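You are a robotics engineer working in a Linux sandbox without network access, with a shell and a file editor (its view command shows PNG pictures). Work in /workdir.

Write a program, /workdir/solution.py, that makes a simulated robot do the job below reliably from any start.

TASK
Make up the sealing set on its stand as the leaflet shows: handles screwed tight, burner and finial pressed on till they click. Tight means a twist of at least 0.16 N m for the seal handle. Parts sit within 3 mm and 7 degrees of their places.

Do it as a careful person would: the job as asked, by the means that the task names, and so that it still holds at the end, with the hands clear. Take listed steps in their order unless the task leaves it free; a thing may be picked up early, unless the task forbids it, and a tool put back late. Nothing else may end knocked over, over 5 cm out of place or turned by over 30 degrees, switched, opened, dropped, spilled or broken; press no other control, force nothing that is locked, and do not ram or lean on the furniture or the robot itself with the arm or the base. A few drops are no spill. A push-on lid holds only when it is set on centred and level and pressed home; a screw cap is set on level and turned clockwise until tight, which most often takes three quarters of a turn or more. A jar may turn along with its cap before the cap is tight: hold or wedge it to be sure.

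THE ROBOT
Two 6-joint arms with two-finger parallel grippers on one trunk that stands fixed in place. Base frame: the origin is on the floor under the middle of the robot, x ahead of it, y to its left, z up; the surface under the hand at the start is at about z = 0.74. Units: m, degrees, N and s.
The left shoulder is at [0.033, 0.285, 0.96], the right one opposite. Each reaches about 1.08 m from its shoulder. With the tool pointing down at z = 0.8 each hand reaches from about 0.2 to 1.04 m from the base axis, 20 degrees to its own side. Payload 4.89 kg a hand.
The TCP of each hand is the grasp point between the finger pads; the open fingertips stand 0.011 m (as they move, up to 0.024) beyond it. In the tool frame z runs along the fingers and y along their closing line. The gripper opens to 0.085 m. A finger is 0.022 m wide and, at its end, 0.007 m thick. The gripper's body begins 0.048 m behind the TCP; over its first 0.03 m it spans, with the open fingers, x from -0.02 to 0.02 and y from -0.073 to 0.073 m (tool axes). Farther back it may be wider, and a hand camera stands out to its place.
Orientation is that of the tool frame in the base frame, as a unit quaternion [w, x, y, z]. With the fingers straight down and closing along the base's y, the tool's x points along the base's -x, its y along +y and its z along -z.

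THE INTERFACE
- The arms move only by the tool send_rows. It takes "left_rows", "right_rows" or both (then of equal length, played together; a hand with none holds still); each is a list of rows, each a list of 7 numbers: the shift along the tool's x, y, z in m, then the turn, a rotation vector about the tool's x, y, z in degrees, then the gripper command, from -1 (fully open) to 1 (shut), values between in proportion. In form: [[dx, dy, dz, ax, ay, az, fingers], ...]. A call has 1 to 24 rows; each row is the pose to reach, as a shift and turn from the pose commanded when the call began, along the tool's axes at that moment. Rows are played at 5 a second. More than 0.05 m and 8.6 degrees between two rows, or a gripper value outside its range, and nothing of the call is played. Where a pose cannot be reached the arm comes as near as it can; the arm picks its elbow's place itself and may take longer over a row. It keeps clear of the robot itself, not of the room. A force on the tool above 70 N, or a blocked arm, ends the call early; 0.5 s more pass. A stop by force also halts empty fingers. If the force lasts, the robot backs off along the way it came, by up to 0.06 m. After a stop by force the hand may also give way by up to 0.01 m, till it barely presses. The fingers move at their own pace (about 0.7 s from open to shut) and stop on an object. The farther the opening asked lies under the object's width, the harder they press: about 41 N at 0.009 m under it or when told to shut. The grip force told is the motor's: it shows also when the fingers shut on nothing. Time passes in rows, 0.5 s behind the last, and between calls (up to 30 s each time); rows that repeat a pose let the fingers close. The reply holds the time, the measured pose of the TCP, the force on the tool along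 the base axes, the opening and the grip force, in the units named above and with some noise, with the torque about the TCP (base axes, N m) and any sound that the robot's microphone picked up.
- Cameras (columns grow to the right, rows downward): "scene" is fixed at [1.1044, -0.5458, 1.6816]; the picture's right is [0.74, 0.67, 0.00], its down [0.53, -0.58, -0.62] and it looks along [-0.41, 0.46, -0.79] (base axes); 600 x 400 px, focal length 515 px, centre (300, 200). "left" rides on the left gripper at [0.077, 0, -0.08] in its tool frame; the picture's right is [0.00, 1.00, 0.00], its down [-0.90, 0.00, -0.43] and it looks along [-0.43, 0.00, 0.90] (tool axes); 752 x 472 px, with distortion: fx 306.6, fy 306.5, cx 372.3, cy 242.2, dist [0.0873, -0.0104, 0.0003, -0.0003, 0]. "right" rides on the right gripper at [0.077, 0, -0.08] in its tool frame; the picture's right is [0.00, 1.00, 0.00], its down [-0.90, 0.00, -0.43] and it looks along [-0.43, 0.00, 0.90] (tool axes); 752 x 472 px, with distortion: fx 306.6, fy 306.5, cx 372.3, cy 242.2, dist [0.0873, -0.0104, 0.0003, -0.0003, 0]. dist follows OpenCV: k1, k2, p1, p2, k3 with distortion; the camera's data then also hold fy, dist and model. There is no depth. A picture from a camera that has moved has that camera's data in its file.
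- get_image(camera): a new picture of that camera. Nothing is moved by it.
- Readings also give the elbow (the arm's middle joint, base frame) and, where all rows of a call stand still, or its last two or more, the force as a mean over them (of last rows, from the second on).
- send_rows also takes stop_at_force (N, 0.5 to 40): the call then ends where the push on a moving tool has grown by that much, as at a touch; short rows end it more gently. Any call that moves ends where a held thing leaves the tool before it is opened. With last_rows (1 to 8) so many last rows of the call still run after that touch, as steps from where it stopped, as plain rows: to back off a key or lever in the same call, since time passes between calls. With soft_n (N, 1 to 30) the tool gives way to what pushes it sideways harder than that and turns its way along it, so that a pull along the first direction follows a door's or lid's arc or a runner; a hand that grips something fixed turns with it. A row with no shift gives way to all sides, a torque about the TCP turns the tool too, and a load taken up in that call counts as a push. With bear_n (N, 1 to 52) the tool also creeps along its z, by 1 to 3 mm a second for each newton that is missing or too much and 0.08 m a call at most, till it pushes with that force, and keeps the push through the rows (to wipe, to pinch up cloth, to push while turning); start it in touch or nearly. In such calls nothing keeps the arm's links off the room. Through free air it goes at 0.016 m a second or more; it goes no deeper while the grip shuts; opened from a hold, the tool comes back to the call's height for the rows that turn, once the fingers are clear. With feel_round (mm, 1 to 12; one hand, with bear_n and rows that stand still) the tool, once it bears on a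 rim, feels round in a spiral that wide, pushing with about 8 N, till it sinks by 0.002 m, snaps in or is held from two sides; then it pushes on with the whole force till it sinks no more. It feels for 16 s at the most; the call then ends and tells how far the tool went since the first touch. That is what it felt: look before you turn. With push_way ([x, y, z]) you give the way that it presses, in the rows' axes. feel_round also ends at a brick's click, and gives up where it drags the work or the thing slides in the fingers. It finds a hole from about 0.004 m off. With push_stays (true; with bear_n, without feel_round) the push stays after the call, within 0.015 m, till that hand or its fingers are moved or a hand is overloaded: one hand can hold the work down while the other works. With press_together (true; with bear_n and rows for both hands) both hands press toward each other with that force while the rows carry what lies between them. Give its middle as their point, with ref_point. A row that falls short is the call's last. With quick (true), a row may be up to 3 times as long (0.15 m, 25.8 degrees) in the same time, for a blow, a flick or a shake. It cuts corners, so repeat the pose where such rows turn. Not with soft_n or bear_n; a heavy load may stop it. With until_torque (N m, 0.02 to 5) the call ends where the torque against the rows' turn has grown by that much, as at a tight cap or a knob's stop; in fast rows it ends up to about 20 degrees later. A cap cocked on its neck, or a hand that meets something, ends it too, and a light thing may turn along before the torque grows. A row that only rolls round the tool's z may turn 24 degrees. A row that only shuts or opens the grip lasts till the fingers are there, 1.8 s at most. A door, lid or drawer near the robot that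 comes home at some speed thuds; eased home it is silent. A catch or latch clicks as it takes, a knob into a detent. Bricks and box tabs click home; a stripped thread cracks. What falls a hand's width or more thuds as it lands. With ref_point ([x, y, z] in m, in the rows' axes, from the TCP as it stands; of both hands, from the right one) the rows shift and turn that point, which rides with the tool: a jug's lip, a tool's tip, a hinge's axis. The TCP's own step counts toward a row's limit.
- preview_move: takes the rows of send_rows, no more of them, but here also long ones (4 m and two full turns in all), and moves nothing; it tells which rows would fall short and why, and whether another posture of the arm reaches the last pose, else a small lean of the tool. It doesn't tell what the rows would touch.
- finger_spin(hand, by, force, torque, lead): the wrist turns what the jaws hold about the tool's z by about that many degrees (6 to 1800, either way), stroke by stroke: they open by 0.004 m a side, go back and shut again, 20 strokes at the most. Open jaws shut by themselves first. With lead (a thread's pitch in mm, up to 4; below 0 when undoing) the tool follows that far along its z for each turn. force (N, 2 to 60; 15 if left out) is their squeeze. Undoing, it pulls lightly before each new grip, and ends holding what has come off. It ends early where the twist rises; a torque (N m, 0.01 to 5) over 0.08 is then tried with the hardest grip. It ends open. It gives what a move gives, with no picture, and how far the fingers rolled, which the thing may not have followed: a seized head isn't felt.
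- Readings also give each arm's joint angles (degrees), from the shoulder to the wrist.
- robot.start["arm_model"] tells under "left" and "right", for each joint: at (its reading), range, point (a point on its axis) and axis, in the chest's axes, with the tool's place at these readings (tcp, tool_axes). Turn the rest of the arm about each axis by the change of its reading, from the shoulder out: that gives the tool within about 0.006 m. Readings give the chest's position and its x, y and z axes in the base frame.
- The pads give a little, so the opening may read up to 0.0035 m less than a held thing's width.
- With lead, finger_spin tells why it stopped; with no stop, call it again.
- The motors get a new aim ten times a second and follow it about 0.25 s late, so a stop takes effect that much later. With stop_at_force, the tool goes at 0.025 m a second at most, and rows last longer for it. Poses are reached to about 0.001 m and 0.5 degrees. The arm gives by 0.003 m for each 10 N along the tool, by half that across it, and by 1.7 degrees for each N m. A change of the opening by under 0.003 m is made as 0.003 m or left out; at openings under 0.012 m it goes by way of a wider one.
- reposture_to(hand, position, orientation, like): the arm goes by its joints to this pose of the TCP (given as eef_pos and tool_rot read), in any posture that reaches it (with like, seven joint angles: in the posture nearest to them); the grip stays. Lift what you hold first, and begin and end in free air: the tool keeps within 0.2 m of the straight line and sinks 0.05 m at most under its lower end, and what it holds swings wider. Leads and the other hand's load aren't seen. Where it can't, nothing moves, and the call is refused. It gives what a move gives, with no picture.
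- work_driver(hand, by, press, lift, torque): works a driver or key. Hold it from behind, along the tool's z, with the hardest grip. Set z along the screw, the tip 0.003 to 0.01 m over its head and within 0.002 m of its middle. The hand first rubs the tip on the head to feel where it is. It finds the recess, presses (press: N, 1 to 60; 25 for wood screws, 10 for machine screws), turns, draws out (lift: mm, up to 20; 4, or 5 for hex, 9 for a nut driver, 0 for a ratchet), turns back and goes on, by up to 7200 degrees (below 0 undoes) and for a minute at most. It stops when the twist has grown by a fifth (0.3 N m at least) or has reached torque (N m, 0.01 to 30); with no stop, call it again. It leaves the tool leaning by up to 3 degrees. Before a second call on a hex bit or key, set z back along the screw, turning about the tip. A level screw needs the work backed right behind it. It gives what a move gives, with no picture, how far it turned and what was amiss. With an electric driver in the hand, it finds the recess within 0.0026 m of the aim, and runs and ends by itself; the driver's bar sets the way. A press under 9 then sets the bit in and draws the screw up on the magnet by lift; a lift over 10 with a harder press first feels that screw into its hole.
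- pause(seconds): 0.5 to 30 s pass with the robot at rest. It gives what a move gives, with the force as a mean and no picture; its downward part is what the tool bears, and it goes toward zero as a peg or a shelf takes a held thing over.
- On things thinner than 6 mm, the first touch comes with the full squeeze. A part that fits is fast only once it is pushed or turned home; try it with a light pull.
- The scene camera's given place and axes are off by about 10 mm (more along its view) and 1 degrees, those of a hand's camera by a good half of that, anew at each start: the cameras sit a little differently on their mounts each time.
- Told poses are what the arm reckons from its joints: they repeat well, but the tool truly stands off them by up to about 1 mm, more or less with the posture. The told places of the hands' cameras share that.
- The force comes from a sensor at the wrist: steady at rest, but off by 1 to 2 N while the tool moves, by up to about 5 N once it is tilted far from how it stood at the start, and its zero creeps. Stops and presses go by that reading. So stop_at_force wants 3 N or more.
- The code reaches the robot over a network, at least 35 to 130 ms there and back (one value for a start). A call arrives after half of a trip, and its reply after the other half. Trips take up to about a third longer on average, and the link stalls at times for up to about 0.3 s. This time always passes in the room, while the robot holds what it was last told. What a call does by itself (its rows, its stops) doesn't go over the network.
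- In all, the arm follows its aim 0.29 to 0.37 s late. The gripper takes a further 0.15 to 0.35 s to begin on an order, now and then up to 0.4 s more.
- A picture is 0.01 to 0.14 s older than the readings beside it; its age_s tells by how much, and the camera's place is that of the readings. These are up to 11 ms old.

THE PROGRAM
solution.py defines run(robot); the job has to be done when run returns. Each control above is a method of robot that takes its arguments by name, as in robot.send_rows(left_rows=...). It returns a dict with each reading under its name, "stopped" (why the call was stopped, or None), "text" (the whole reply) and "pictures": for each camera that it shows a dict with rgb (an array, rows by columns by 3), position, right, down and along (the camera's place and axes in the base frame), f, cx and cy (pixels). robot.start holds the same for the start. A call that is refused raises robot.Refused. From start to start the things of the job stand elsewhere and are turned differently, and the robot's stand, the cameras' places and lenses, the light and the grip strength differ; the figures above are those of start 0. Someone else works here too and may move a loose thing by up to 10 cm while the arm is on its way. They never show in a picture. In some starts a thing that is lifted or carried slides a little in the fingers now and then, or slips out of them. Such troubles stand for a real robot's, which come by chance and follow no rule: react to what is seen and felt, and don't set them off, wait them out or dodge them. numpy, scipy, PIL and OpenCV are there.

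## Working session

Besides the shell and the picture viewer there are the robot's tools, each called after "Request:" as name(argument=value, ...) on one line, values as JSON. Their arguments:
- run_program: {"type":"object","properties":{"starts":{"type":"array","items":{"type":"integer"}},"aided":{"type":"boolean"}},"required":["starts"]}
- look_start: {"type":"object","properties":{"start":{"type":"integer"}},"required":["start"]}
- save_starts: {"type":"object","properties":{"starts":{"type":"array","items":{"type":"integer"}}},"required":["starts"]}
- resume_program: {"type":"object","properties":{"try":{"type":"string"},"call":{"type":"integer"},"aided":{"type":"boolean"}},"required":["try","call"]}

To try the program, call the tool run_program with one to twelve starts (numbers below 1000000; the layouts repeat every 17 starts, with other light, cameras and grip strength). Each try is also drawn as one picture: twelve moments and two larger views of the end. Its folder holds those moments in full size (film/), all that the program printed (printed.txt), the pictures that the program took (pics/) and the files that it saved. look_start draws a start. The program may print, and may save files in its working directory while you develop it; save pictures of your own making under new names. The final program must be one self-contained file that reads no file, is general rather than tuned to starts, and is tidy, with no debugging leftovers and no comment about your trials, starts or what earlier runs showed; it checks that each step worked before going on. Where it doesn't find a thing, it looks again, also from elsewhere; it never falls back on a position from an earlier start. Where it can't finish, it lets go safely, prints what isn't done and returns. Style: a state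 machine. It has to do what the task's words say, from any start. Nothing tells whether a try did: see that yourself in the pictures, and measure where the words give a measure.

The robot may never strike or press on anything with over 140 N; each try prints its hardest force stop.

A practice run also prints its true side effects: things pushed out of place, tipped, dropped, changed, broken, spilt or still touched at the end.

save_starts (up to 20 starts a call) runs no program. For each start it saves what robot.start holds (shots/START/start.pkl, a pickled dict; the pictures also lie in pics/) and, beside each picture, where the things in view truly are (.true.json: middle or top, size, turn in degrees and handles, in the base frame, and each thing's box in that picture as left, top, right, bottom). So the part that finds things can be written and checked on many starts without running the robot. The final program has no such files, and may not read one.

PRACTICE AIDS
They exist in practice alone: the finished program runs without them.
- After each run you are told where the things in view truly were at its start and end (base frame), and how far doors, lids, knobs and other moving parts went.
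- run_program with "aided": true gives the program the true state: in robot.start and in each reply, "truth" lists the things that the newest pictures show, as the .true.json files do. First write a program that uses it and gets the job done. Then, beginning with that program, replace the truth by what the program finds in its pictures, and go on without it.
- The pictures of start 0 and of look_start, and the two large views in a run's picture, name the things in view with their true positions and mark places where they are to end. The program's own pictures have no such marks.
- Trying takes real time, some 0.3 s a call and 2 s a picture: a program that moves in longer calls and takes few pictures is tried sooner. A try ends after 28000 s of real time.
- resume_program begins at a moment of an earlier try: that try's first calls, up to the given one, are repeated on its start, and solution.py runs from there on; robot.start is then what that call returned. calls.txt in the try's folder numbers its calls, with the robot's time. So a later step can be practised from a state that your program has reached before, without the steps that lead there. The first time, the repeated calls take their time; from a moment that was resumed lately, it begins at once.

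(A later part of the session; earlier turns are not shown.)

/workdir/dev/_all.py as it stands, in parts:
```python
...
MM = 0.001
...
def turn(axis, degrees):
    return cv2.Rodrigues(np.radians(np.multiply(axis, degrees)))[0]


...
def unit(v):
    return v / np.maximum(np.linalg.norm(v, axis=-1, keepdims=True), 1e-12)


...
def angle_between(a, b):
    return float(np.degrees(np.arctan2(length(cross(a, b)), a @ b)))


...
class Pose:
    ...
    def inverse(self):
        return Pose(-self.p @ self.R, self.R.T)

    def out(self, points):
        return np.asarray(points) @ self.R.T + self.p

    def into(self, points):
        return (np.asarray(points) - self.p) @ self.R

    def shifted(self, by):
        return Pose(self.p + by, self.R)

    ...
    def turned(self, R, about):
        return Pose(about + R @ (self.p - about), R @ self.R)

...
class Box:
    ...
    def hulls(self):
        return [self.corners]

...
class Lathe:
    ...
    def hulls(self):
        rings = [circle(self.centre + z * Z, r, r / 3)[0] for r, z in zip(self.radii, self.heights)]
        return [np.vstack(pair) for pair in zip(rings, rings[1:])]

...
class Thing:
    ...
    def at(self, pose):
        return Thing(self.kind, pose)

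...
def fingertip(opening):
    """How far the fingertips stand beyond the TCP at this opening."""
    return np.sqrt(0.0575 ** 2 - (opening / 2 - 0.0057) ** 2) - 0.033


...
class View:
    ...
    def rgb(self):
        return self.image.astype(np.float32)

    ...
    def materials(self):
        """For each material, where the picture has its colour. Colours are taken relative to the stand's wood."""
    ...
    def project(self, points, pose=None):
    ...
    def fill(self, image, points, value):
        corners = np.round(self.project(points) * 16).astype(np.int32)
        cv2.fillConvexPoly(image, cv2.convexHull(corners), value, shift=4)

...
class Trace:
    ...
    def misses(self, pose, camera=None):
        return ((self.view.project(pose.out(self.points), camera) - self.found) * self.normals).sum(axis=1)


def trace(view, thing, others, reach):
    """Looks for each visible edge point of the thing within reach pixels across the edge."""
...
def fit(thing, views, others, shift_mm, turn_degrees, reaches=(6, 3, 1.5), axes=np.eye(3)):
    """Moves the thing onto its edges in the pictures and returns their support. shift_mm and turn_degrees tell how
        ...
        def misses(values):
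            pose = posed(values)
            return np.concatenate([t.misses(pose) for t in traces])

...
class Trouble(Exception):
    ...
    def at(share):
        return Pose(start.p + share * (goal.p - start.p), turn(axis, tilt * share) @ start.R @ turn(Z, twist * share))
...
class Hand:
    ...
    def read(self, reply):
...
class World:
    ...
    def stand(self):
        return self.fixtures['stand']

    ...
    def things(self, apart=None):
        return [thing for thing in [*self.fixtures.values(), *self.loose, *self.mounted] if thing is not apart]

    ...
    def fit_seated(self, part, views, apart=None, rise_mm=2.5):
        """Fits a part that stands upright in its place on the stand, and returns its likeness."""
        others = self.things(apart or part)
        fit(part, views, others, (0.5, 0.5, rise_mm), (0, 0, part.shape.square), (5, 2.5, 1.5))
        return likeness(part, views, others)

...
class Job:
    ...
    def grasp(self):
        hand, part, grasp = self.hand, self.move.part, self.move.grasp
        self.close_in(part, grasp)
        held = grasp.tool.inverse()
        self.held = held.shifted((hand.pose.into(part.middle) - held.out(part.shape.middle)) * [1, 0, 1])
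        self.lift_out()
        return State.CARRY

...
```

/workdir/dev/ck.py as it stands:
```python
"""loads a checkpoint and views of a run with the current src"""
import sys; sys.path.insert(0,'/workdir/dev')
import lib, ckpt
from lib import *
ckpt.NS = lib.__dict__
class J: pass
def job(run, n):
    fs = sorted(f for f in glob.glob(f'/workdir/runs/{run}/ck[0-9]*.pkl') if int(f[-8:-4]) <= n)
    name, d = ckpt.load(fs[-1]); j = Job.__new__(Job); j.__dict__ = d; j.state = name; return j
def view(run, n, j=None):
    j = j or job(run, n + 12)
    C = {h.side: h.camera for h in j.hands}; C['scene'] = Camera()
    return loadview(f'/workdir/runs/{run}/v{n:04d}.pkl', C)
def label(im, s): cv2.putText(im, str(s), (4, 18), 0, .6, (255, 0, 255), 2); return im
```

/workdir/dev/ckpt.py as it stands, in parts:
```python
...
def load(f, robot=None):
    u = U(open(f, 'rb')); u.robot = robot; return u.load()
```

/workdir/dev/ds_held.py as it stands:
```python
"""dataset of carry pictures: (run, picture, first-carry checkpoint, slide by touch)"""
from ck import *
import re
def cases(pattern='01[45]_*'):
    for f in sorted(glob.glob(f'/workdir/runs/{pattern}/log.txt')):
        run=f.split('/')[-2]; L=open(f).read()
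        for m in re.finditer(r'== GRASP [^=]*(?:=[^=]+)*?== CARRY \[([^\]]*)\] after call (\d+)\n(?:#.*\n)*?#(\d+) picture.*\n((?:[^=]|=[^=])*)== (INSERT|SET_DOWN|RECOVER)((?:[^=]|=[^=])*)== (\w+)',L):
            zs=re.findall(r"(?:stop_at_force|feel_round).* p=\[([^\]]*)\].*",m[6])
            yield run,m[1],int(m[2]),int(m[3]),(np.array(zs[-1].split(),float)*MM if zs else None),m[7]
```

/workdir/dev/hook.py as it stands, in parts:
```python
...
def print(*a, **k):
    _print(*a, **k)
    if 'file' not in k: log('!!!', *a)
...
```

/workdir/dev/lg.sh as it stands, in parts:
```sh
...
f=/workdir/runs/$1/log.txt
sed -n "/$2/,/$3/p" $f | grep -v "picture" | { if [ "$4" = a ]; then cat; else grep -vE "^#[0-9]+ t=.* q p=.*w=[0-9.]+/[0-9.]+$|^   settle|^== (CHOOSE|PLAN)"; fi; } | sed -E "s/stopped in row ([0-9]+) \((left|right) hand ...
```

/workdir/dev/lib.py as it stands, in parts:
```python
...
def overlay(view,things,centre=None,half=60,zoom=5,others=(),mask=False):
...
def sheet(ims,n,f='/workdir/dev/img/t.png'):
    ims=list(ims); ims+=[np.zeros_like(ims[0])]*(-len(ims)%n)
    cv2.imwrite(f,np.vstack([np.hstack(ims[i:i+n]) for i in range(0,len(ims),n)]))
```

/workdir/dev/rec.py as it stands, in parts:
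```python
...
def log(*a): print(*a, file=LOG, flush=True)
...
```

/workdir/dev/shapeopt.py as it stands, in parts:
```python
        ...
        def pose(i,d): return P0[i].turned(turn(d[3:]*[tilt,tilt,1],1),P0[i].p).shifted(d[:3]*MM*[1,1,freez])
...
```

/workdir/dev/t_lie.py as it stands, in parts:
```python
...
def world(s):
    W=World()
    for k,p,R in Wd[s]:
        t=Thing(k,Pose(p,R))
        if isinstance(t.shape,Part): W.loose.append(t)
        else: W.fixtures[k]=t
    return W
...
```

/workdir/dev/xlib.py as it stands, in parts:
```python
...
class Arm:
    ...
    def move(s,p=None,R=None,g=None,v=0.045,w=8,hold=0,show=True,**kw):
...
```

View /workdir/dev/img/t.png

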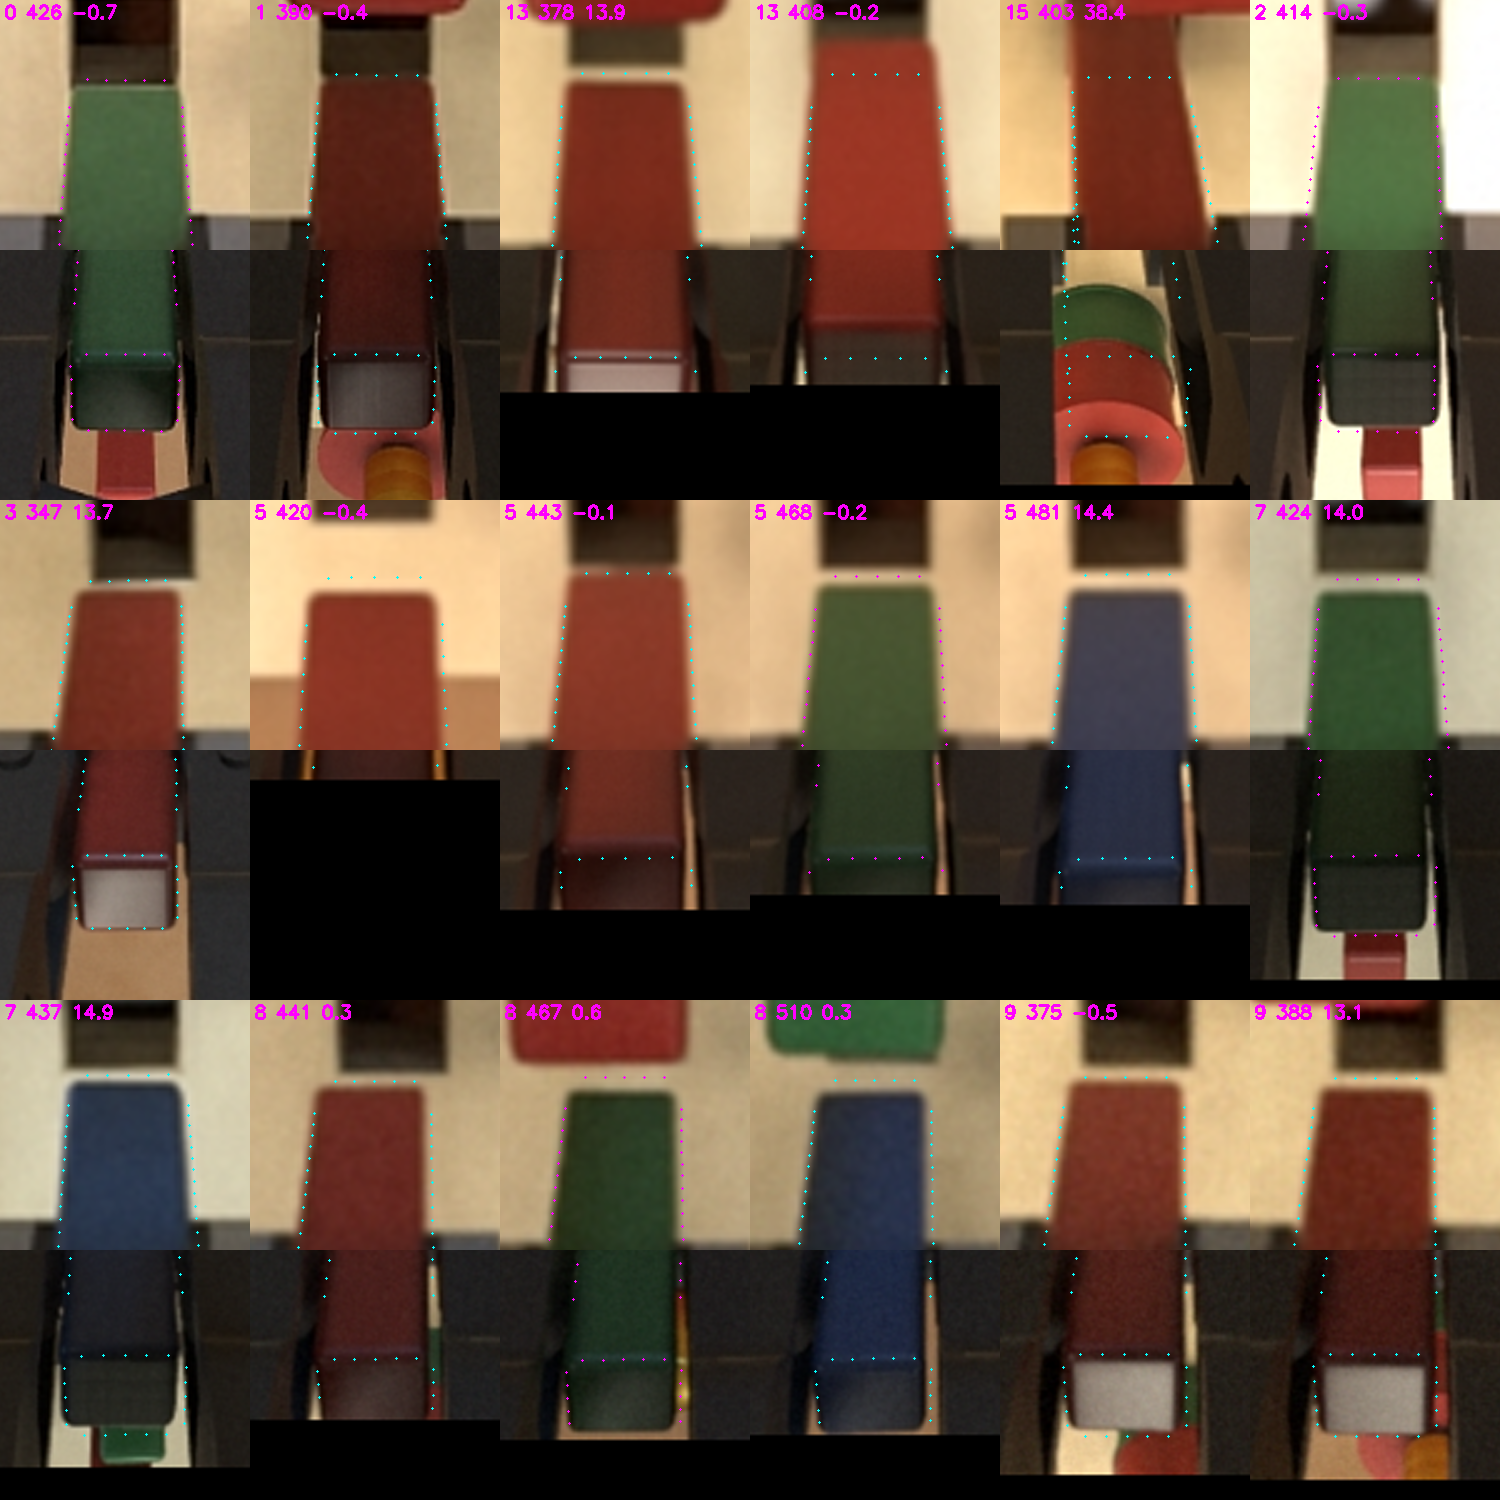

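```bash
cd /workdir/dev && cat > t_held.py <<'E'
from ds_held import *
def balanced(traces, pose, within=1.0):
    agree = np.concatenate([np.sqrt(t.weights) * (np.abs(t.misses(pose)) < within) for t in traces])
    normals = np.vstack([t.normals for t in traces])
    mean = agree.sum() / max(len(agree), 1)
    A = normals.T * agree @ normals + 2 * mean * np.eye(2); N = normals.T @ normals + 2 * np.eye(2)
    return float(np.linalg.eigvals(np.linalg.solve(N, A)).real.min())
def silhouette(view, part):
    mask = np.zeros(view.free.shape, np.uint8)
    for piece in part.shape.pieces:
        for hull in piece.hulls(): view.fill(mask, part.pose.out(hull), 1)
    return mask > 0
def cands(part, held, view, others, span):
    view.carried = [part]
    axes, turns, first = view.tool.R, part.shape.square, view.tool @ held
    part.pose = first; area = silhouette(view, part).sum()
    col = view.materials[part.shape.material] > 0
    bright = view.rgb.max(axis=2) > 0.3 * view.camera.wood.max()
    rows = []
    for slide in np.r_[0, np.arange(-21, span, 3)]:
        for degrees in (0, -8, 8, -16, 16):
            part.pose = first.turned(turn(axes[:, 1], degrees), view.tool.out(Z*0.012)).shifted(-Z * slide * MM)
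            share, count = fit(part, [view], others, (0.2, 0.5, 1.5), (0.3, 3 if degrees else 0.3, 0.7 * turns), (5, 2.5, 1.5), axes)
            t = trace(view, part, others, 1.5); m = silhouette(view, part)
            dd=(part.pose.out(part.shape.middle)-first.out(part.shape.middle))/MM
            tilt=Rotation.from_matrix(part.pose.R@first.R.T).as_rotvec(degrees=True)@axes[:,1]
            rows.append((slide, degrees, -dd[2], dd@axes[:,0], tilt, share, balanced([t], part.pose) if count else 0, count, (col&m).sum()/area, (~col&bright&m).sum()/area, m.sum()/area))
    return np.array(rows)
k=int(sys.argv[1])
for i,(run,name,n0,n,tool,nxt) in enumerate(cases()):
    if i%2!=k: continue
    j=job(run,n0); v=view(run,n,j); p=j.move.part; held=j.held
    tip=j.move.grasp.tool.out(Z*fingertip(j.move.grasp.width)); pitch=angle_between(j.move.grasp.tool.R[:,2],-Z)
    span=(p.shape.height-tip[2])/MM if pitch<40 else 20
    truth=None if tool is None else (tool[2]-(j.move.goal@held.inverse()).p[2])/MM
    pickle.dump((run,name,n,truth,nxt,pitch,tip/MM,span,cands(p,held,v,j.world.things(p),span)),open(f'/tmp/held_{i}.pkl','wb'))
E
export OMP_NUM_THREADS=1; time (python t_held.py 0 & python t_held.py 1; wait)
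```

```text
real	1m19.091s
user	2m35.304s
sys	0m0.838s
```

```bash
cd /workdir/dev && cat > t_held2.py <<'E'
import glob,pickle,numpy as np,sys
np.set_printoptions(precision=2,suppress=True,linewidth=200)
D=[pickle.load(open(f,'rb')) for f in sorted(glob.glob('/tmp/held_*'),key=lambda f:int(f[10:-4]))]
def pick(r,fake,wb,wc,wn,ps,pt,tiltok):
    r=r[r[:,0]>=-fake-.1]
    if not tiltok: r=r[r[:,1]==0]
    nominal=(r[:,0]==-fake)&(r[:,1]==0)
    sc=(1-wb)*r[:,5]+wb*r[:,6]+wc*r[:,8]-wn*r[:,9]-ps*~nominal-pt*(np.abs(r[:,4])>1.5)-0.004*np.abs(r[:,4])-(r[:,7]<20)
    return r[np.argmax(sc)],r[nominal][0]
def ev(*a,show=False):
    bad=[0,0,0]
    for run,name,n,truth,nxt,pitch,tip,span,r in D:
        b0=None
        for k,fake in enumerate((0,6,15)):
            if fake and fake>span-2: continue
            b,nom=pick(r,fake,*a[:-1],a[-1] or pitch>20)
            if fake==0:
                b0=b; wrong=abs(b[2]-nom[2])>1.5 or abs(b[4])>1.5
            else: wrong=abs(b[2]-b0[2])>2 or abs(b[4]-b0[4])>2.5
            bad[k]+=wrong
            if wrong and show and fake in show: print(fake,run[9:],name[:8],n,nxt[:4],'p%.0f'%pitch,tip,'truth %.1f'%(truth or 0),'\n   nom',nom[2:],'\n   got',b[2:])
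    return bad
if __name__=='__main__':
    for wb in (0,.5,1):
        for wc,wn in((0,0),(.5,.5),(1,1),(.5,0)):
            print(wb,wc,wn,[ev(wb,wc,wn,ps,pt,t) for ps,pt,t in((.08,.05,0),(.15,.05,0),(.1,.1,1),(.15,.15,1))])
E
python t_held2.py
```

```text
0 0 0 [[np.int64(15), np.int64(20), np.int64(22)], [np.int64(10), np.int64(34), np.int64(33)], [np.int64(16), np.int64(22), np.int64(21)], [np.int64(10), np.int64(33), np.int64(32)]]
0 0.5 0.5 [[np.int64(12), np.int64(15), np.int64(14)], [np.int64(6), np.int64(25), np.int64(24)], [np.int64(14), np.int64(17), np.int64(13)], [np.int64(6), np.int64(24), np.int64(23)]]
0 1 1 [[np.int64(13), np.int64(16), np.int64(16)], [np.int64(7), np.int64(25), np.int64(23)], [np.int64(14), np.int64(17), np.int64(16)], [np.int64(8), np.int64(23), np.int64(21)]]
0 0.5 0 [[np.int64(9), np.int64(22), np.int64(22)], [np.int64(4), np.int64(38), np.int64(34)], [np.int64(10), np.int64(24), np.int64(21)], [np.int64(4), np.int64(37), np.int64(34)]]
0.5 0 0 [[np.int64(15), np.int64(16), np.int64(13)], [np.int64(10), np.int64(23), np.int64(16)], [np.int64(15), np.int64(13), np.int64(10)], [np.int64(10), np.int64(22), np.int64(16)]]
0.5 0.5 0.5 [[np.int64(12), np.int64(16), np.int64(15)], [np.int64(6), np.int64(20), np.int64(18)], [np.int64(14), np.int64(18), np.int64(14)], [np.int64(7), np.int64(18), np.int64(16)]]
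0.5 1 1 [[np.int64(12), np.int64(16), np.int64(14)], [np.int64(8), np.int64(20), np.int64(18)], [np.int64(15), np.int64(18), np.int64(15)], [np.int64(9), np.int64(18), np.int64(16)]]
0.5 0.5 0 [[np.int64(9), np.int64(18), np.int64(17)], [np.int64(5), np.int64(22), np.int64(19)], [np.int64(10), np.int64(18), np.int64(14)], [np.int64(5), np.int64(21), np.int64(19)]]
1 0 0 [[np.int64(17), np.int64(13), np.int64(11)], [np.int64(11), np.int64(23), np.int64(14)], [np.int64(17), np.int64(18), np.int64(13)], [np.int64(11), np.int64(24), np.int64(16)]]
1 0.5 0.5 [[np.int64(14), np.int64(16), np.int64(13)], [np.int64(9), np.int64(20), np.int64(16)], [np.int64(15), np.int64(21), np.int64(14)], [np.int64(11), np.int64(19), np.int64(15)]]
1 1 1 [[np.int64(12), np.int64(16), np.int64(14)], [np.int64(10), np.int64(19), np.int64(15)], [np.int64(15), np.int64(19), np.int64(14)], [np.int64(11), np.int64(19), np.int64(15)]]
1 0.5 0 [[np.int64(11), np.int64(17), np.int64(14)], [np.int64(8), np.int64(22), np.int64(16)], [np.int64(13), np.int64(19), np.int64(13)], [np.int64(8), np.int64(23), np.int64(18)]]
```

```bash
cd /workdir/dev && python - <<'E'
from t_held2 import *
print('cols: slide x tilt share balanced count colour other area')
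ev(.5,.5,.5,.15,.15,1,show=(0,6))
E
```

```text
cols: slide x tilt share balanced count colour other area
6 13 baton 2  408 CHEC p0 [ 0.  0. 32.] truth -0.2 
   nom [-6.   -0.    0.01  0.84  0.28 83.    0.85  0.01  0.98] 
   got [ 2.85 -0.    0.03  0.81  0.64 94.    0.87  0.01  1.  ]
6 15 handle 3 207 CHOO p45 [-3.  0. 52.] truth 1.7 
   nom [-6.73  4.21  0.06  0.64  0.56 84.    0.93  0.03  1.11] 
   got [-6.73  4.21  0.06  0.64  0.56 84.    0.93  0.03  1.11]
0 15 red spoo 344 CHEC p15 [3. 0. 8.] truth 0.7 
   nom [  1.82   0.2   -0.24   0.46   0.44 176.     0.95   0.     0.98] 
   got [  0.03   1.96  -0.52   0.89   0.82 175.     0.97   0.02   1.02]
6 15 baton 1  388 CHEC p0 [ 0.  0. 32.] truth 0.2 
   nom [ -6.83  -0.02   0.     0.69   0.53 136.     0.79   0.07   1.13] 
   got [ -6.83  -0.02   0.     0.69   0.53 136.     0.79   0.07   1.13]
0 15 baton 2  403 RECO p0 [ 0.  0. 32.] truth 38.4 
   nom [ -0.05   0.01   0.03   0.58   0.54 147.     0.42   0.3    1.  ] 
   got [ 38.87  -0.08   0.     0.7    0.67 118.     0.28   0.06   0.42]
0 3 baton 1  347 CHEC p0 [ 0.  0. 37.] truth 13.7 
   nom [  0.16  -0.     0.05   0.58   0.48 103.     0.72   0.22   1.  ] 
   got [  5.6   -0.59  -4.76   0.81   0.76 103.     0.71   0.05   0.82]
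6 5 die 1 47 CHEC p15 [ 3.  0. 31.] truth -0.8 
   nom [ -5.68  -1.51   0.01   0.56   0.49 147.     0.55   0.28   1.08] 
   got [  2.95   0.83   0.01   0.68   0.61 148.     0.59   0.13   0.96]
6 5 green sp 369 CHEC p0 [0. 0. 6.] truth -5.4 
   nom [ -5.61  -0.17   0.01   0.67   0.54 174.     1.06   0.01   1.1 ] 
   got [ -5.61  -0.17   0.01   0.67   0.54 174.     1.06   0.01   1.1 ]
0 5 baton 1  420 RECO p15 [ 6.  0. 27.] truth -0.4 
   nom [-1.21 -0.05 -0.08  0.49  0.15 77.    0.88  0.04  1.  ] 
   got [ 8.58  1.6   0.1   0.56  0.56 90.    0.88  0.07  1.02]
6 5 baton 1  420 RECO p15 [ 6.  0. 27.] truth -0.4 
   nom [-5.69 -1.55 -0.    0.56  0.17 77.    0.87  0.03  0.97] 
   got [-2.05 -0.75  0.03  0.65  0.59 79.    0.88  0.03  0.99]
0 5 baton 2  443 RECO p0 [ 0.  0. 32.] truth -0.1 
   nom [ 0.31 -0.01 -0.04  0.6   0.58 94.    0.9   0.03  1.  ] 
   got [ 2.01 -0.02  0.05  0.79  0.76 96.    0.91  0.02  1.  ]
6 5 baton 3  468 CHEC p0 [ 0.  0. 32.] truth -0.2 
   nom [-5.31 -0.01  0.04  0.69  0.23 83.    0.89  0.02  0.99] 
   got [-2.15  0.01  0.05  0.69  0.72 83.    0.9   0.03  1.  ]
6 5 baton 4  481 CHEC p0 [ 0.  0. 32.] truth 14.4 
   nom [-4.04  0.06  0.1   0.49  0.45 83.    0.9   0.05  1.  ] 
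   got [-4.04  0.06  0.1   0.49  0.45 83.    0.9   0.05  1.  ]
0 7 handle 3 209 CHOO p90 [ 3.  0. 48.] truth 0.6 
   nom [ -0.26   0.01  -0.03   0.43   0.34 154.     0.94   0.05   1.  ] 
   got [ -0.04   1.93   3.9    0.81   0.76 154.     0.96   0.04   1.01]
6 7 handle 3 221 CHOO p45 [ 3.  0. 52.] truth -0.0 
   nom [ -4.72  -4.22  -0.02   0.5    0.48 127.     0.82   0.13   1.01] 
   got [ -2.56   0.83  -1.17   0.68   0.61 132.     0.91   0.1    1.07]
6 7 baton 2  409 CHEC p0 [ 0.  0. 32.] truth 0.5 
   nom [-5.95 -0.03 -0.02  0.78  0.64 92.    0.74  0.16  1.09] 
   got [-5.95 -0.03 -0.02  0.78  0.64 92.    0.74  0.16  1.09]
6 7 baton 3  424 CHEC p0 [ 0.  0. 32.] truth 14.0 
   nom [-6.41 -0.02  0.01  0.63  0.54 92.    0.81  0.16  1.11] 
   got [-6.41 -0.02  0.01  0.63  0.54 92.    0.81  0.16  1.11]
6 7 baton 4  437 RECO p0 [ 0.  0. 32.] truth 14.9 
   nom [-5.94 -0.01 -0.02  0.62  0.55 92.    0.74  0.12  1.08] 
   got [-5.94 -0.01 -0.02  0.62  0.55 92.    0.74  0.12  1.08]
0 7 baton 4  467 CHEC p0 [ 0.  0. 32.] truth 1.2 
   nom [ -0.47   0.01   0.03   0.75   0.22 103.     0.73   0.26   1.01] 
   got [11.55  0.01  0.02  0.87  0.66 98.    0.71  0.01  0.75]
6 8 baton 1  441 CHEC p0 [ 0.  0. 32.] truth 0.3 
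   nom [-2.36  0.05 -0.06  0.79  0.45 91.    0.79  0.07  1.  ] 
   got [-2.36  0.05 -0.06  0.79  0.45 91.    0.79  0.07  1.  ]
6 8 baton 2  454 CHEC p0 [ 0.  0. 32.] truth 0.2 
   nom [-2.8   0.03 -0.02  0.73  0.71 92.    0.8   0.05  1.  ] 
   got [-2.8   0.03 -0.02  0.73  0.71 92.    0.8   0.05  1.  ]
6 8 baton 3  467 RECO p0 [ 0.  0. 32.] truth 0.6 
   nom [-5.07 -0.03 -0.04  0.5   0.32 89.    0.78  0.06  1.01] 
   got [-5.07 -0.03 -0.04  0.5   0.32 89.    0.78  0.06  1.01]
6 8 baton 4  510 CHEC p0 [ 0.  0. 32.] truth 0.3 
   nom [-3.36  0.06  0.07  0.77  0.74 92.    0.88  0.06  1.  ] 
   got [-3.36  0.06  0.07  0.77  0.74 92.    0.88  0.06  1.  ]
6 9 baton 1  375 CHEC p0 [ 0.  0. 32.] truth -0.5 
   nom [-6.57 -0.01 -0.01  0.65  0.59 92.    0.75  0.22  1.1 ] 
   got [-6.57 -0.01 -0.01  0.65  0.59 92.    0.75  0.22  1.1 ]
6 9 baton 2  388 CHEC p0 [ 0.  0. 32.] truth 13.1 
   nom [-6.85 -0.05 -0.04  0.56  0.53 92.    0.76  0.24  1.11] 
   got [-6.85 -0.05 -0.04  0.56  0.53 92.    0.76  0.24  1.11]
```

```bash
cd /workdir && grep -h "feel_round" runs/01[1-5]_*/log.txt | sed -E "s/.* w=[0-9.]+\/[0-9.]+//" | sed -E 's/[0-9.]+/N/g; s/-N/N/g' | sort | uniq -c | sort -rn | cut -c1-420; echo; grep -H "feel_round" runs/01[45]_*/log.txt | wc -l
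```

```text
     14  the left tool went since the first touch: [N, N, N] stopped in row N (left hand): it sank and bears again, or is held from two sides; the commanded pose is now the measured one
      6  the right tool went since the first touch: [N, N, N]
      5  the right tool went since the first touch: [N, N, N] stopped in row N (right hand): it sank and bears again, or is held from two sides; the commanded pose is now the measured one
      2  the left tool went since the first touch: [N, N, N]

26
```

```bash
cd /workdir && for r in runs/01[45]_*; do awk -v r=${r:5} '/^== /{st=$0} /feel_round/{print r, st; print "    ", prev; print "    ", $0; getline; print "    ", $0} {prev=$0}' $r/log.txt; done | sed -E "s/stopped in row ([0-9]+) \((left|right) hand\): the force on the tool changed by as much as was asked.*/STOP\1/; s/send_r //; s/'stop_at_force': /sf/; s/ +/ /g; s/'push_way': \[[^]]*\]//; s/T=\[[^]]*\]//; s/\{'bear_n': 10, 'feel_round'/{fr/" | cut -c1-330 | head -120
```

```text
014_start0 == INSERT [handle 3] after call 259
 #261 t=497.1 l 4 {sf4} p=[742.5 -86.8 871.3] F=[-0.1, 0.3, 0.7]  w=27.7/41.0 STOP4
 #262 t=514.3 l 4 {fr: 3, } p=[745.3 -85.3 867.3] F=[-2.3, 0.9, 9.1]  w=27.7/40.8 the left tool went since the first touch: [0.0026, 0.0014, -0.0041]
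 #263 t=515.7 l 1 {sf4} p=[745.3 -85.2 867.4] F=[-1.0, 0.5, 1.3]  w=27.7/41.2 STOP1
014_start1 == INSERT [finial] after call 351
 #353 t=723.6 l 6 {sf4} p=[ 764.7 -134.4 840.1] F=[0.4, 0.2, 0.3]  w=17.6/50.4 STOP5
 #354 t=730.4 l 4 {fr: 3, } p=[ 764.2 -134.2 833.6] F=[1.0, -0.5, 1.5]  w=17.6/50.8 the left tool went since the first touch: [-0.0009, 0.0005, 0.0] stopped in row 4 (left hand): it sank and bears again, or is held from two sides; the commanded pose is now the measured one
 #355 t=731.3 l 1 {sf4} p=[ 764.2 -134.3 833.5] F=[0.6, -0.3, 4.4]  w=17.6/50.6
014_start1 == INSERT [baton 3 (green)] after call 403
 #405 t=820.7 r 8 {sf4} p=[ 661.6 -142.7 822.8] F=[-0.2, 0.8, -0.7]  w=12.0/50.7 STOP5
 #406 t=828.4 r 4 {fr: 3, } p=[ 658.3 -143.9 810.5] F=[0.2, 0.4, 0.8]  w=12.0/50.2 the right tool went since the first touch: [-0.0034, -0.001, 0.0002] stopped in row 4 (right hand): it sank and bears again, or is held from two sides; the commanded pose is now the measured one
 #407 t=829.4 r 1 {sf4} p=[ 658.3 -143.9 810.5] F=[0.4, 0.4, 0.0]  w=12.0/51.0 STOP1
014_start12 == INSERT [die 1] after call 47
 #49 t=96.6 r 8 {sf4} p=[ 685.7 -110.1 808.9] F=[0.6, 0.4, -1.7]  w=26.0/43.7 STOP5
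 #50 t=104.1 r 4 {fr: 3, } p=[ 684.7 -108.8 797.1] F=[1.0, 0.0, -1.4]  w=26.0/43.6 the right tool went since the first touch: [-0.0007, 0.0013, 0.0004] stopped in row 4 (right hand): it sank and bears again, or is held from two sides; the commanded pose is now the measured one
 #51 t=105.4 r 2 {sf4} p=[ 684.9 -108.8 796.9] F=[1.3, 0.0, 0.0]  w=26.0/43.9 STOP2
014_start12 == INSERT [handle 1] after call 127
 #129 t=240.1 r 4 {sf4} p=[ 686. -109.1 870.2] F=[1.5, -0.4, -2.8]  w=27.2/44.2 STOP4
 #130 t=257.4 r 4 {fr: 3, } p=[ 686.1 -110.5 868.2] F=[1.2, 4.9, 6.0]  w=27.2/43.4 the right tool went since the first touch: [0.0002, -0.0016, -0.0003]
 #131 t=258.5 r 1 {sf4} p=[ 686.4 -110.9 868.3] F=[0.5, 2.5, 0.5]  w=27.2/43.5 STOP1
014_start12 == INSERT [lamp] after call 291
 #293 t=656.6 l 8 {sf4} p=[716.3 79.3 809.5] F=[-0.1, 0.4, -1.9]  w=43.2/43.7 STOP5
 #294 t=664.5 l 4 {fr: 3, } p=[714.7 80.3 797.2] F=[0.1, 0.1, 0.3]  w=43.2/43.4 the left tool went since the first touch: [-0.0012, 0.0008, 0.0003] stopped in row 4 (left hand): it sank and bears again, or is held from two sides; the commanded pose is now the measured one
 #295 t=665.7 l 2 {sf4} p=[714.7 80.3 797.2] F=[-0.1, 0.3, 0.4]  w=43.2/43.3 STOP2
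015_start13 == INSERT [baton 2 (red)] after call 408
 #410 t=753.4 r 8 {sf4} p=[ 793.9 -126.8 824. ] F=[-0.2, -0.3, 1.8]  w=11.9/38.1 STOP4
 #411 t=758.2 r 4 {fr: 3, } p=[ 793.6 -129.5 810.1] F=[-0.6, -1.7, 3.1]  w=11.9/37.3 the right tool went since the first touch: [-0.0005, -0.0027, -0.014] stopped in row 4 (right hand): it sank and bears again, or is held from two sides; the commanded pose is now the measured one
 #412 t=759.4 r 1 {sf4} p=[ 793.6 -129.5 810.1] F=[-0.3, -1.1, 1.6]  w=11.9/37.8 STOP1
015_start13 == INSERT [baton 3 (green)] after call 430
 #432 t=791.8 r 8 {sf4} p=[791.7 -84.2 823.5] F=[0.0, 0.6, 1.0]  w=11.9/38.1 STOP5
 #433 t=801.2 r 4 {fr: 3, } p=[790.1 -82.3 810.4] F=[1.1, 0.3, 1.0]  w=11.9/37.7 the right tool went since the first touch: [-0.0017, 0.0014, 0.0001] stopped in row 4 (right hand): it sank and bears again, or is held from two sides; the commanded pose is now the measured one
 #434 t=802.4 r 1 {sf4} p=[790. -82.3 810.4] F=[0.2, -0.2, 1.5]  w=11.9/37.7 STOP1
015_start15 == INSERT [baton 1 (red)] after call 388
 #390 t=822.1 r 8 {sf4} p=[ 712.7 -100.1 823.1] F=[0.4, 0.4, 0.3]  w=12.0/45.8 STOP5
 #391 t=825.4 r 4 {fr: 3, } p=[ 712.6 -100.6 810.3] F=[-0.4, -0.4, 0.7]  w=12.0/45.8 the right tool went since the first touch: [-0.0002, -0.0004, -0.0129] stopped in row 4 (right hand): it sank and bears again, or is held from two sides; the commanded pose is now the measured one
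 #392 t=826.5 r 1 {sf4} p=[ 712.6 -100.6 810.3] F=[-0.3, -0.5, 0.0]  w=12.0/45.8 STOP1
015_start15 == INSERT [baton 2 (red)] after call 403
 #405 t=848.8 r 15 {sf4} p=[755.3 -95.3 849.4] F=[0.6, 0.6, 3.4]  w=12.0/45.5 STOP2
 #406 t=865.9 r 4 {fr: 3, } p=[755.8 -96.8 849.1] F=[-1.8, 2.8, 6.6]  w=12.0/46.0 the right tool went since the first touch: [0.0011, -0.0016, -0.0001]
 #407 t=866.9 r 14 {sf4} p=[755.7 -96.7 849.1] F=[-0.3, 2.0, 1.5]  w=12.0/46.0 STOP2
015_start15 == INSERT [baton 2 (red)] after call 403
 #407 t=866.9 r 14 {sf4} p=[755.7 -96.7 849.1] F=[-0.3, 2.0, 1.5]  w=12.0/46.0 STOP2
 #408 t=884.2 r 4 {fr: 4, } p=[760.8 -96. 848.5] F=[-6.5, 3.1, 5.4]  w=12.0/45.9 the right tool went since the first touch: [0.0048, 0.0009, -0.0006]
 #409 t=885.3 r 14 {sf4} p=[761. -96.5 848.5] F=[-3.4, 1.0, 2.4]  w=12.0/45.9 STOP2
015_start15 == INSERT [baton 2 (red)] after call 413
 #415 t=892.3 r 14 {sf4} p=[757.1 -94.6 848.5] F=[0.0, 0.6, 3.6]  w=12.0/45.8 STOP2
 #416 t=909.4 r 4 {fr: 3, } p=[758.4 -96. 848. ] F=[-3.7, 5.0, 6.7]  w=12.0/46.0 the right tool went since the first touch: [0.0014, -0.0014, -0.0002]
 #417 t=910.5 r 14 {sf4} p=[758.5 -96.1 848. ] F=[-0.4, 2.5, 1.2]  w=12.0/45.7 STOP2
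015_start15 == INSERT [baton 2 (red)] after call 413
 #417 t=910.5 r 14 {sf4} p=[758.5 -96.1 848. ] F=[-0.4, 2.5, 1.2]  w=12.0/45.7 STOP2
 #418 t=927.6 r 4 {fr: 4, } p=[755.8 -93.2 847.6] F=[-3.1, -0.7, 8.9]  w=12.0/45.9 the right tool went since the first touch: [-0.0032, 0.0033, -0.0005]
 #419 t=928.7 r 14 {sf4} p=[755.6 -93.7 847.5] F=[0.3, 0.8, 1.2]  w=12.0/46.1 STOP3
015_start2 == INSERT [green spool] after call 334
 #336 t=691.5 l 18 {sf4} p=[790. 28.1 839.7] F=[0.8, -0.1, 0.2]  w=40.7/50.5 STOP5
 #337 t=702.4 l 4 {fr: 3, } p=[791.4 27.1 796.2] F=[0.3, 0.4, 2.2]  w=40.7/50.5 the left tool went since the first touch: [0.0015, -0.0007, -0.0001] stopped in row 4 (left hand): it sank and bears again, or is held from two sides; the commanded pose is now the measured one
 #338 t=703.9 l 1 {sf4} p=[791.3 27.1 796.2] F=[0.4, 0.3, 1.6]  w=40.7/50.7 STOP1
015_start2 == INSERT [finial] after call 362
 #364 t=746.8 l 6 {sf4} p=[790.5 27.7 840.7] F=[0.5, 0.0, 0.5]  w=17.7/50.4 STOP6
 #365 t=752.9 l 4 {fr: 3, } p=[791.7 27.1 834.5] F=[0.0, 0.7, 1.7]  w=17.7/50.6 the left tool went since the first touch: [0.0009, -0.0007, 0.0001] stopped in row 4 (left hand): it sank and bears again, or is held from two sides; the commanded pose is now the measured one
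 #366 t=754.0 l 1 {sf4} p=[791.8 27.2 834.5] F=[0.0, 0.6, 1.2]  w=17.7/50.6 STOP1
015_start2 == INSERT [baton 1 (red)] after call 386
 #388 t=786.5 l 8 {sf4} p=[ 742.3 -154.2 823. ] F=[-0.2, 0.5, 0.8]  w=12.0/51.0 STOP5
 #389 t=790.0 l 4 {fr: 3, } p=[ 742.4 -154. 809.9] F=[0.5, 0.8, 1.5]  w=12.0/50.5 the left tool went since the first touch: [0.0001, 0.0003, -0.0129] stopped in row 4 (left hand): it sank and bears again, or is held from two sides; the commanded pose is now the measured one
 #390 t=791.2 l 1 {sf4} p=[ 742.4 -154. 809.9] F=[0.7, 0.8, 0.4]  w=12.0/50.8 STOP1
015_start5 == INSERT [finial] after call 395
 #397 t=962.8 l 6 {sf4} p=[705.8 -26.7 839.8] F=[1.0, 0.1, -0.5]  w=17.5/37.8 STOP5
 #398 t=969.4 l 4 {fr: 3, } p=[704.8 -26.1 833.7] F=[0.9, 0.0, 1.6]  w=17.5/38.3 the left tool went since the first touch: [-0.0008, 0.0006, 0.0] stopped in row 4 (left hand): it sank and bears again, or is held from two sides; the commanded pose is now the measured one
 #399 t=970.4 l 1 {sf4} p=[704.9 -26.2 833.6] F=[0.5, 0.0, 4.3]  w=17.5/37.7
015_start5 == INSERT [baton 1 (red)] after call 420
 #422 t=1010.1 l 8 {sf4} p=[888.3 33.8 817.4] F=[-0.5, -0.5, -0.8]  w=11.9/37.7 STOP4
 #423 t=1013.5 l 4 {fr: 3, } p=[887.6 34.1 805.2] F=[-0.2, 0.0, 0.7]  w=11.9/38.1 the left tool went since the first touch: [-0.0009, 0.0003, -0.0128] stopped in row 4 (left hand): it sank and bears again, or is held from two sides; the commanded pose is now the measured one
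 #424 t=1014.7 l 2 {sf4} p=[887.6 34.1 805.2] F=[1.0, 0.0, 0.0]  w=11.9/37.5 STOP2
015_start5 == INSERT [baton 2 (red)] after call 443
 #445 t=1047.9 l 8 {sf4} p=[851.9 21.6 824.5] F=[0.7, 0.2, 0.5]  w=11.9/36.9 STOP4
 #446 t=1051.8 l 4 {fr: 3, } p=[851.3 22.7 811.4] F=[0.7, 0.1, 1.8]  w=11.9/38.2 the left tool went since the first touch: [-0.0006, 0.0011, -0.0131] stopped in row 4 (left hand): it sank and bears again, or is held from two sides; the commanded pose is now the measured one
 #447 t=1053.0 l 2 {sf4} p=[851.3 22.7 811.4] F=[0.6, 0.3, 1.4]  w=11.9/38.4 STOP2
015_start5 == INSERT [baton 2 (red)] after call 453
 #455 t=1063.2 l 8 {sf4} p=[852.1 21.8 824.7] F=[0.4, -0.1, 0.3]  w=11.9/38.3 STOP4
 #456 t=1066.8 l 4 {fr: 3, } p=[851.5 21.9 811.5] F=[0.2, 0.0, 1.0]  w=11.9/37.7 the left tool went since the first touch: [-0.0004, 0.0, -0.0133] stopped in row 4 (left hand): it sank and bears again, or is held from two sides; the commanded pose is now the measured one
 #457 t=1068.0 l 2 {sf4} p=[851.5 21.9 811.5] F=[0.4, 0.2, 0.6]  w=11.9/37.8 STOP2
015_start7 == INSERT [handle 2] after call 165
 #167 t=342.4 r 4 {sf4} p=[690.5 1.3 871.7] F=[-0.4, -0.7, 1.0]  w=27.5/47.3 STOP4
 #168 t=359.6 r 4 {fr: 3, } p=[691.2 4.7 867.8] F=[-1.8, -2.0, 8.6]  w=27.5/46.4 the right tool went since the first touch: [0.0008, 0.0032, -0.004]
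 #169 t=360.8 r 1 {sf4} p=[691.1 4.7 867.9] F=[-0.2, -0.7, 1.7]  w=27.5/46.6 STOP1
015_start7 == INSERT [baton 1 (red)] after call 394
 #396 t=832.3 l 8 {sf4} p=[785. -60.7 823. ] F=[-0.4, 0.0, 0.3]  w=12.2/46.7 STOP5
 #397 t=835.7 l 4 {fr: 3, } p=[785.2 -60.7 810. ] F=[-0.1, 0.2, 0.8]  w=12.2/46.9 the left tool went since the first touch: [0.0, -0.0001, -0.0129] stopped in row 4 (left hand): it sank and bears again, or is held from two sides; the commanded pose is now the measured one
 #398 t=836.8 l 1 {sf4} p=[785.2 -60.7 810. ] F=[-0.2, -0.2, 0.8]  w=12.2/46.6 STOP1
015_start7 == INSERT [baton 2 (red)] after call 409
 #411 t=859.5 l 8 {sf4} p=[785.5 -19.2 822.5] F=[-0.3, -0.3, 0.7]  w=12.2/47.0 STOP5
 #412 t=862.4 l 4 {fr: 3, } p=[785.2 -19.4 810. ] F=[0.4, 0.4, 0.8]  w=12.2/47.1 the left tool went since the first touch: [-0.0005, -0.0002, -0.0127] stopped in row 4 (left hand): it sank and bears again, or is held from two sides; the commanded pose is now the measured one
 #413 t=863.6 l 2 {sf4} p=[785.1 -19.4 810. ] F=[0.2, -0.1, 1.0]  w=12.2/46.6 STOP2
015_start7 == INSERT [baton 4 (blue)] after call 467
 #469 t=952.1 l 8 {sf4} p=[784.5 64.5 824.7] F=[-0.2, -0.1, 1.5]  w=12.2/47.3 STOP4
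 #470 t=961.3 l 4 {fr: 3, } p=[784.2 69.2 810.7] F=[-0.1, 0.2, 0.8]  w=12.2/47.2 the left tool went since the first touch: [-0.0004, 0.0046, -0.014] stopped in row 4 (left hand): it sank and bears again, or is held from two sides; the commanded pose is now the measured one
 #471 t=962.7 l 2 {sf4} p=[784.2 69.2 810.7] F=[0.1, -0.1, 1.0]  w=12.2/46.8 STOP2
015_start9 == INSERT [die 3] after call 72
 #74 t=160.1 l 8 {sf4} p=[810.3 177.6 825.2] F=[-0.9, -0.2, -1.4]  w=7.6/47.0 STOP4
 #75 t=169.9 l 4 {fr: 3, } p=[808.4 179.7 812.4] F=[-1.3, -1.7, 0.3]  w=7.6/46.8 the left tool went since the first touch: [-0.0022, 0.0019, 0.0002] stopped in row 4 (left hand): it sank and bears again, or is held from two sides; the commanded pose is now the measured one
 #76 t=170.8 l 1 {sf4} p=[808.4 179.4 812.2] F=[-1.0, -1.5, 3.7]  w=7.6/46.7
015_start9 == INSERT [green spool] after call 321
 #323 t=723.0 l 18 {sf4} p=[879.4 88.6 827.7] F=[0.5, -0.4, -0.9]  w=40.9/46.6 STOP9
 #324 t=731.3 l 4 {fr: 3, } p=[878.5 88.3 796.5] F=[1.4, -0.1, 1.0]  w=40.9/46.3 the left tool went since the first touch: [-0.0007, -0.0005, 0.0] stopped in row 4 (left hand): it sank and bears again, or is held from two sides; the commanded pose is now the measured one
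 #325 t=732.2 l 1 {sf4} p=[878.5 88.3 796.5] F=[-0.1, 0.4, 3.9]  w=40.9/46.8
```

```bash
cd /workdir/dev && python - <<'E'
import t_held2
from t_held2 import *
t_held2.D=[d for d in D if 'baton' not in d[1]]
for wb,wc in((0,0),(.5,0),(1,0),(0,.5)):
  print(wb,wc,[list(map(int,ev(wb,wc,wc,ps,.05,0))) for ps in (.04,.08,.12,.16)])
print('cols: slide x tilt share balanced count colour other area')
ev(0,0,0,.1,.05,0,show=(0,6))
E
```

```text
0 0 [[2, 4, 3], [2, 3, 2], [2, 3, 2], [2, 5, 2]]
0.5 0 [[4, 4, 3], [3, 5, 4], [2, 4, 3], [2, 7, 3]]
1 0 [[4, 4, 3], [3, 5, 4], [3, 6, 3], [2, 8, 3]]
0 0.5 [[2, 3, 2], [2, 3, 2], [2, 3, 2], [2, 3, 2]]
cols: slide x tilt share balanced count colour other area
0 15 handle 3 207 CHOO p45 [-3.  0. 52.] truth 1.7 
   nom [-0.52  0.    0.03  0.58  0.53 84.    0.87  0.    1.01] 
   got [-3.52  6.72 15.15  0.9   0.81 84.    0.88  0.    1.03]
6 15 handle 3 207 CHOO p45 [-3.  0. 52.] truth 1.7 
   nom [-6.73  4.21  0.06  0.64  0.56 84.    0.93  0.03  1.11] 
   got [-3.46  5.33 10.96  0.89  0.8  56.    0.89  0.    1.03]
6 5 handle 3 254 CHOO p45 [ 0.  0. 50.] truth -0.0 
   nom [-6.96  4.21  0.07  0.57  0.52 84.    0.97  0.08  1.13] 
   got [ 0.03  1.38  6.34  0.95  0.9  56.    0.92  0.    0.99]
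6 5 green sp 369 CHEC p0 [0. 0. 6.] truth -5.4 
   nom [ -5.61  -0.17   0.01   0.67   0.54 174.     1.06   0.01   1.1 ] 
   got [ -5.61  -0.17   0.01   0.67   0.54 174.     1.06   0.01   1.1 ]
0 7 handle 3 209 CHOO p90 [ 3.  0. 48.] truth 0.6 
   nom [ -0.26   0.01  -0.03   0.43   0.34 154.     0.94   0.05   1.  ] 
   got [ -1.66   2.57   7.49   0.83   0.76 154.     0.96   0.05   1.02]
```

```bash
cd /workdir/dev && cat > t_chk.py <<'E'
from ck import *
import re
def balanced(traces, pose, within=1.0):
    agree = np.concatenate([np.sqrt(t.weights) * (np.abs(t.misses(pose)) < within) for t in traces])
    normals = np.vstack([t.normals @ (lambda d: np.array([[d[0], -d[1]], [d[1], d[0]]]))(unit(np.diff(t.view.project(pose.out([0*Z, MM*Z])), axis=0)[0])) for t in traces])
    mean = agree.sum() / max(len(agree), 1)
    A = normals.T * agree @ normals + 2 * mean * np.eye(2); N = normals.T @ normals + 2 * np.eye(2)
    return float(np.linalg.eigvals(np.linalg.solve(N, A)).real.min())
ims=[];K={}
for f in sorted(glob.glob('/workdir/runs/01[45]_*/log.txt')):
    run=f.split('/')[-2]; L=open(f).read()
    for m in re.finditer(r'== CHECK \[([^\]]*)\] after call (\d+)\n#(\d+) picture',L):
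        j=job(run,int(m[2])); v=view(run,int(m[3]),j); p=j.step.part; W=j.world
        seen=p.at(p.pose); like=W.fit_seated(seen,[v],apart=p) or 0
        t=trace(v,seen,W.things(p),1.5); b=balanced([t],seen.pose) if len(t.points) else 0
        off=W.stand.pose.into(seen.pose.p)/MM-[*j.step.place,j.step.home]
        K.setdefault(j.step.kind,[]).append((like,b))
        if 'baton' in m[1]:
            print(run,m[1],m[3],'%.2f %.2f'%(like,b),off)
            if like<0.6 or b<0.5 or (run[9:],m[1][6]) in (('3','1'),('5','4'),('7','3'),('9','2')): ims.append(label(overlay(v,[seen],seen.middle+Z*.02,75,2,W.things(p)),f'{run[9:]} {m[3]} {like:.2f} {b:.2f}'))
for k,v in K.items(): v=np.array(v); print(k,np.percentile(v[:,0],[0,10,50]),np.percentile(v[:,1],[0,10,50]))
sheet(ims,5)
E
python t_chk.py
```

```text
014_start0 baton 1 (red) 405 0.96 0.95 [-0.77 -0.09 -1.45]
014_start0 baton 2 (red) 418 0.81 0.81 [ 0.19  0.26 -1.18]
014_start0 baton 3 (green) 431 0.94 0.94 [ 0.12  0.31 -1.28]
014_start0 baton 4 (blue) 444 0.93 0.92 [-0.54  0.32 -0.7 ]
014_start1 baton 1 (red) 382 0.98 0.97 [ 0.5   0.14 -1.39]
014_start1 baton 2 (red) 395 0.86 0.84 [ 0.45  0.21 -1.46]
014_start1 baton 3 (green) 410 0.95 0.91 [-0.06  0.11 -0.34]
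014_start1 baton 4 (blue) 423 0.76 0.70 [ 0.06 -0.19  0.53]
015_start13 baton 1 (red) 370 0.61 0.57 [-0.19  0.37 -0.16]
015_start13 baton 2 (red) 415 0.88 0.57 [-3.29  0.73 -4.24]
015_start13 baton 3 (green) 437 0.81 0.78 [ 2.14  0.14 -3.15]
015_start13 baton 4 (blue) 457 0.64 0.59 [ 0.35  0.15 -1.35]
015_start15 baton 1 (red) 395 0.63 0.59 [-0.06 -0.11  0.26]
015_start2 baton 1 (red) 393 0.84 0.83 [ 0.5  0.2 -0.4]
015_start2 baton 2 (red) 406 0.91 0.90 [-0.11 -0.22 -0.  ]
015_start2 baton 3 (green) 419 0.81 0.56 [-0.52  0.1   0.1 ]
015_start2 baton 4 (blue) 432 0.89 0.87 [ 0.01 -0.39 -0.44]
015_start3 baton 1 (red) 352 0.00 0.24 [ 0.06 -0.07 -1.6 ]
015_start3 baton 1 (red) 379 0.89 0.88 [-0.04 -0.22 -0.61]
015_start5 baton 1 (red) 435 0.65 0.60 [-0.32 -0.68 -1.04]
015_start5 baton 2 (red) 460 0.58 0.55 [1.26 0.1  1.53]
015_start5 baton 3 (green) 473 0.63 0.57 [-0.37  0.06  0.12]
015_start5 baton 4 (blue) 486 0.48 0.21 [ 0.02 -0.05  0.01]
015_start7 baton 1 (red) 401 0.77 0.73 [-0.1   0.67  0.61]
015_start7 baton 2 (red) 416 0.88 0.86 [-0.47  0.18  0.09]
015_start7 baton 3 (green) 429 0.70 0.37 [-0.57  0.09 -0.19]
015_start7 baton 4 (blue) 474 0.81 0.34 [4.48 0.67 2.33]
015_start8 baton 1 (red) 446 0.70 0.66 [ 0.34  0.4  -1.44]
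015_start8 baton 2 (red) 459 0.74 0.69 [ 0.4  -0.21 -0.82]
015_start8 baton 3 (green) 502 0.91 0.90 [ 0.72  0.21 -2.9 ]
015_start8 baton 4 (blue) 515 0.75 0.72 [ 0.5   0.03 -1.1 ]
015_start9 baton 1 (red) 380 0.69 0.65 [ 0.43 -0.22 -1.14]
015_start9 baton 2 (red) 393 0.01 0.40 [0.32 0.43 2.43]
die [0.69 0.8  0.89] [0.57 0.7  0.83]
ferrule [0.7  0.78 0.91] [0.77 0.79 0.91]
handle [0.76 0.87 0.92] [0.63 0.78 0.89]
lamp [0.8  0.82 0.89] [0.75 0.76 0.84]
burner [0.8  0.82 0.86] [0.8  0.81 0.87]
snuffer [0.91 0.92 0.97] [0.88 0.91 0.95]
green spool [0.91 0.93 0.96] [0.87 0.88 0.96]
red spool [0.88 0.88 0.91] [0.85 0.85 0.87]
finial [0.33 0.51 0.58] [0.7  0.71 0.81]
red baton [0.   0.47 0.77] [0.24 0.52 0.69]
green baton [0.63 0.67 0.81] [0.37 0.48 0.78]
blue baton [0.48 0.58 0.76] [0.21 0.29 0.7 ]
```

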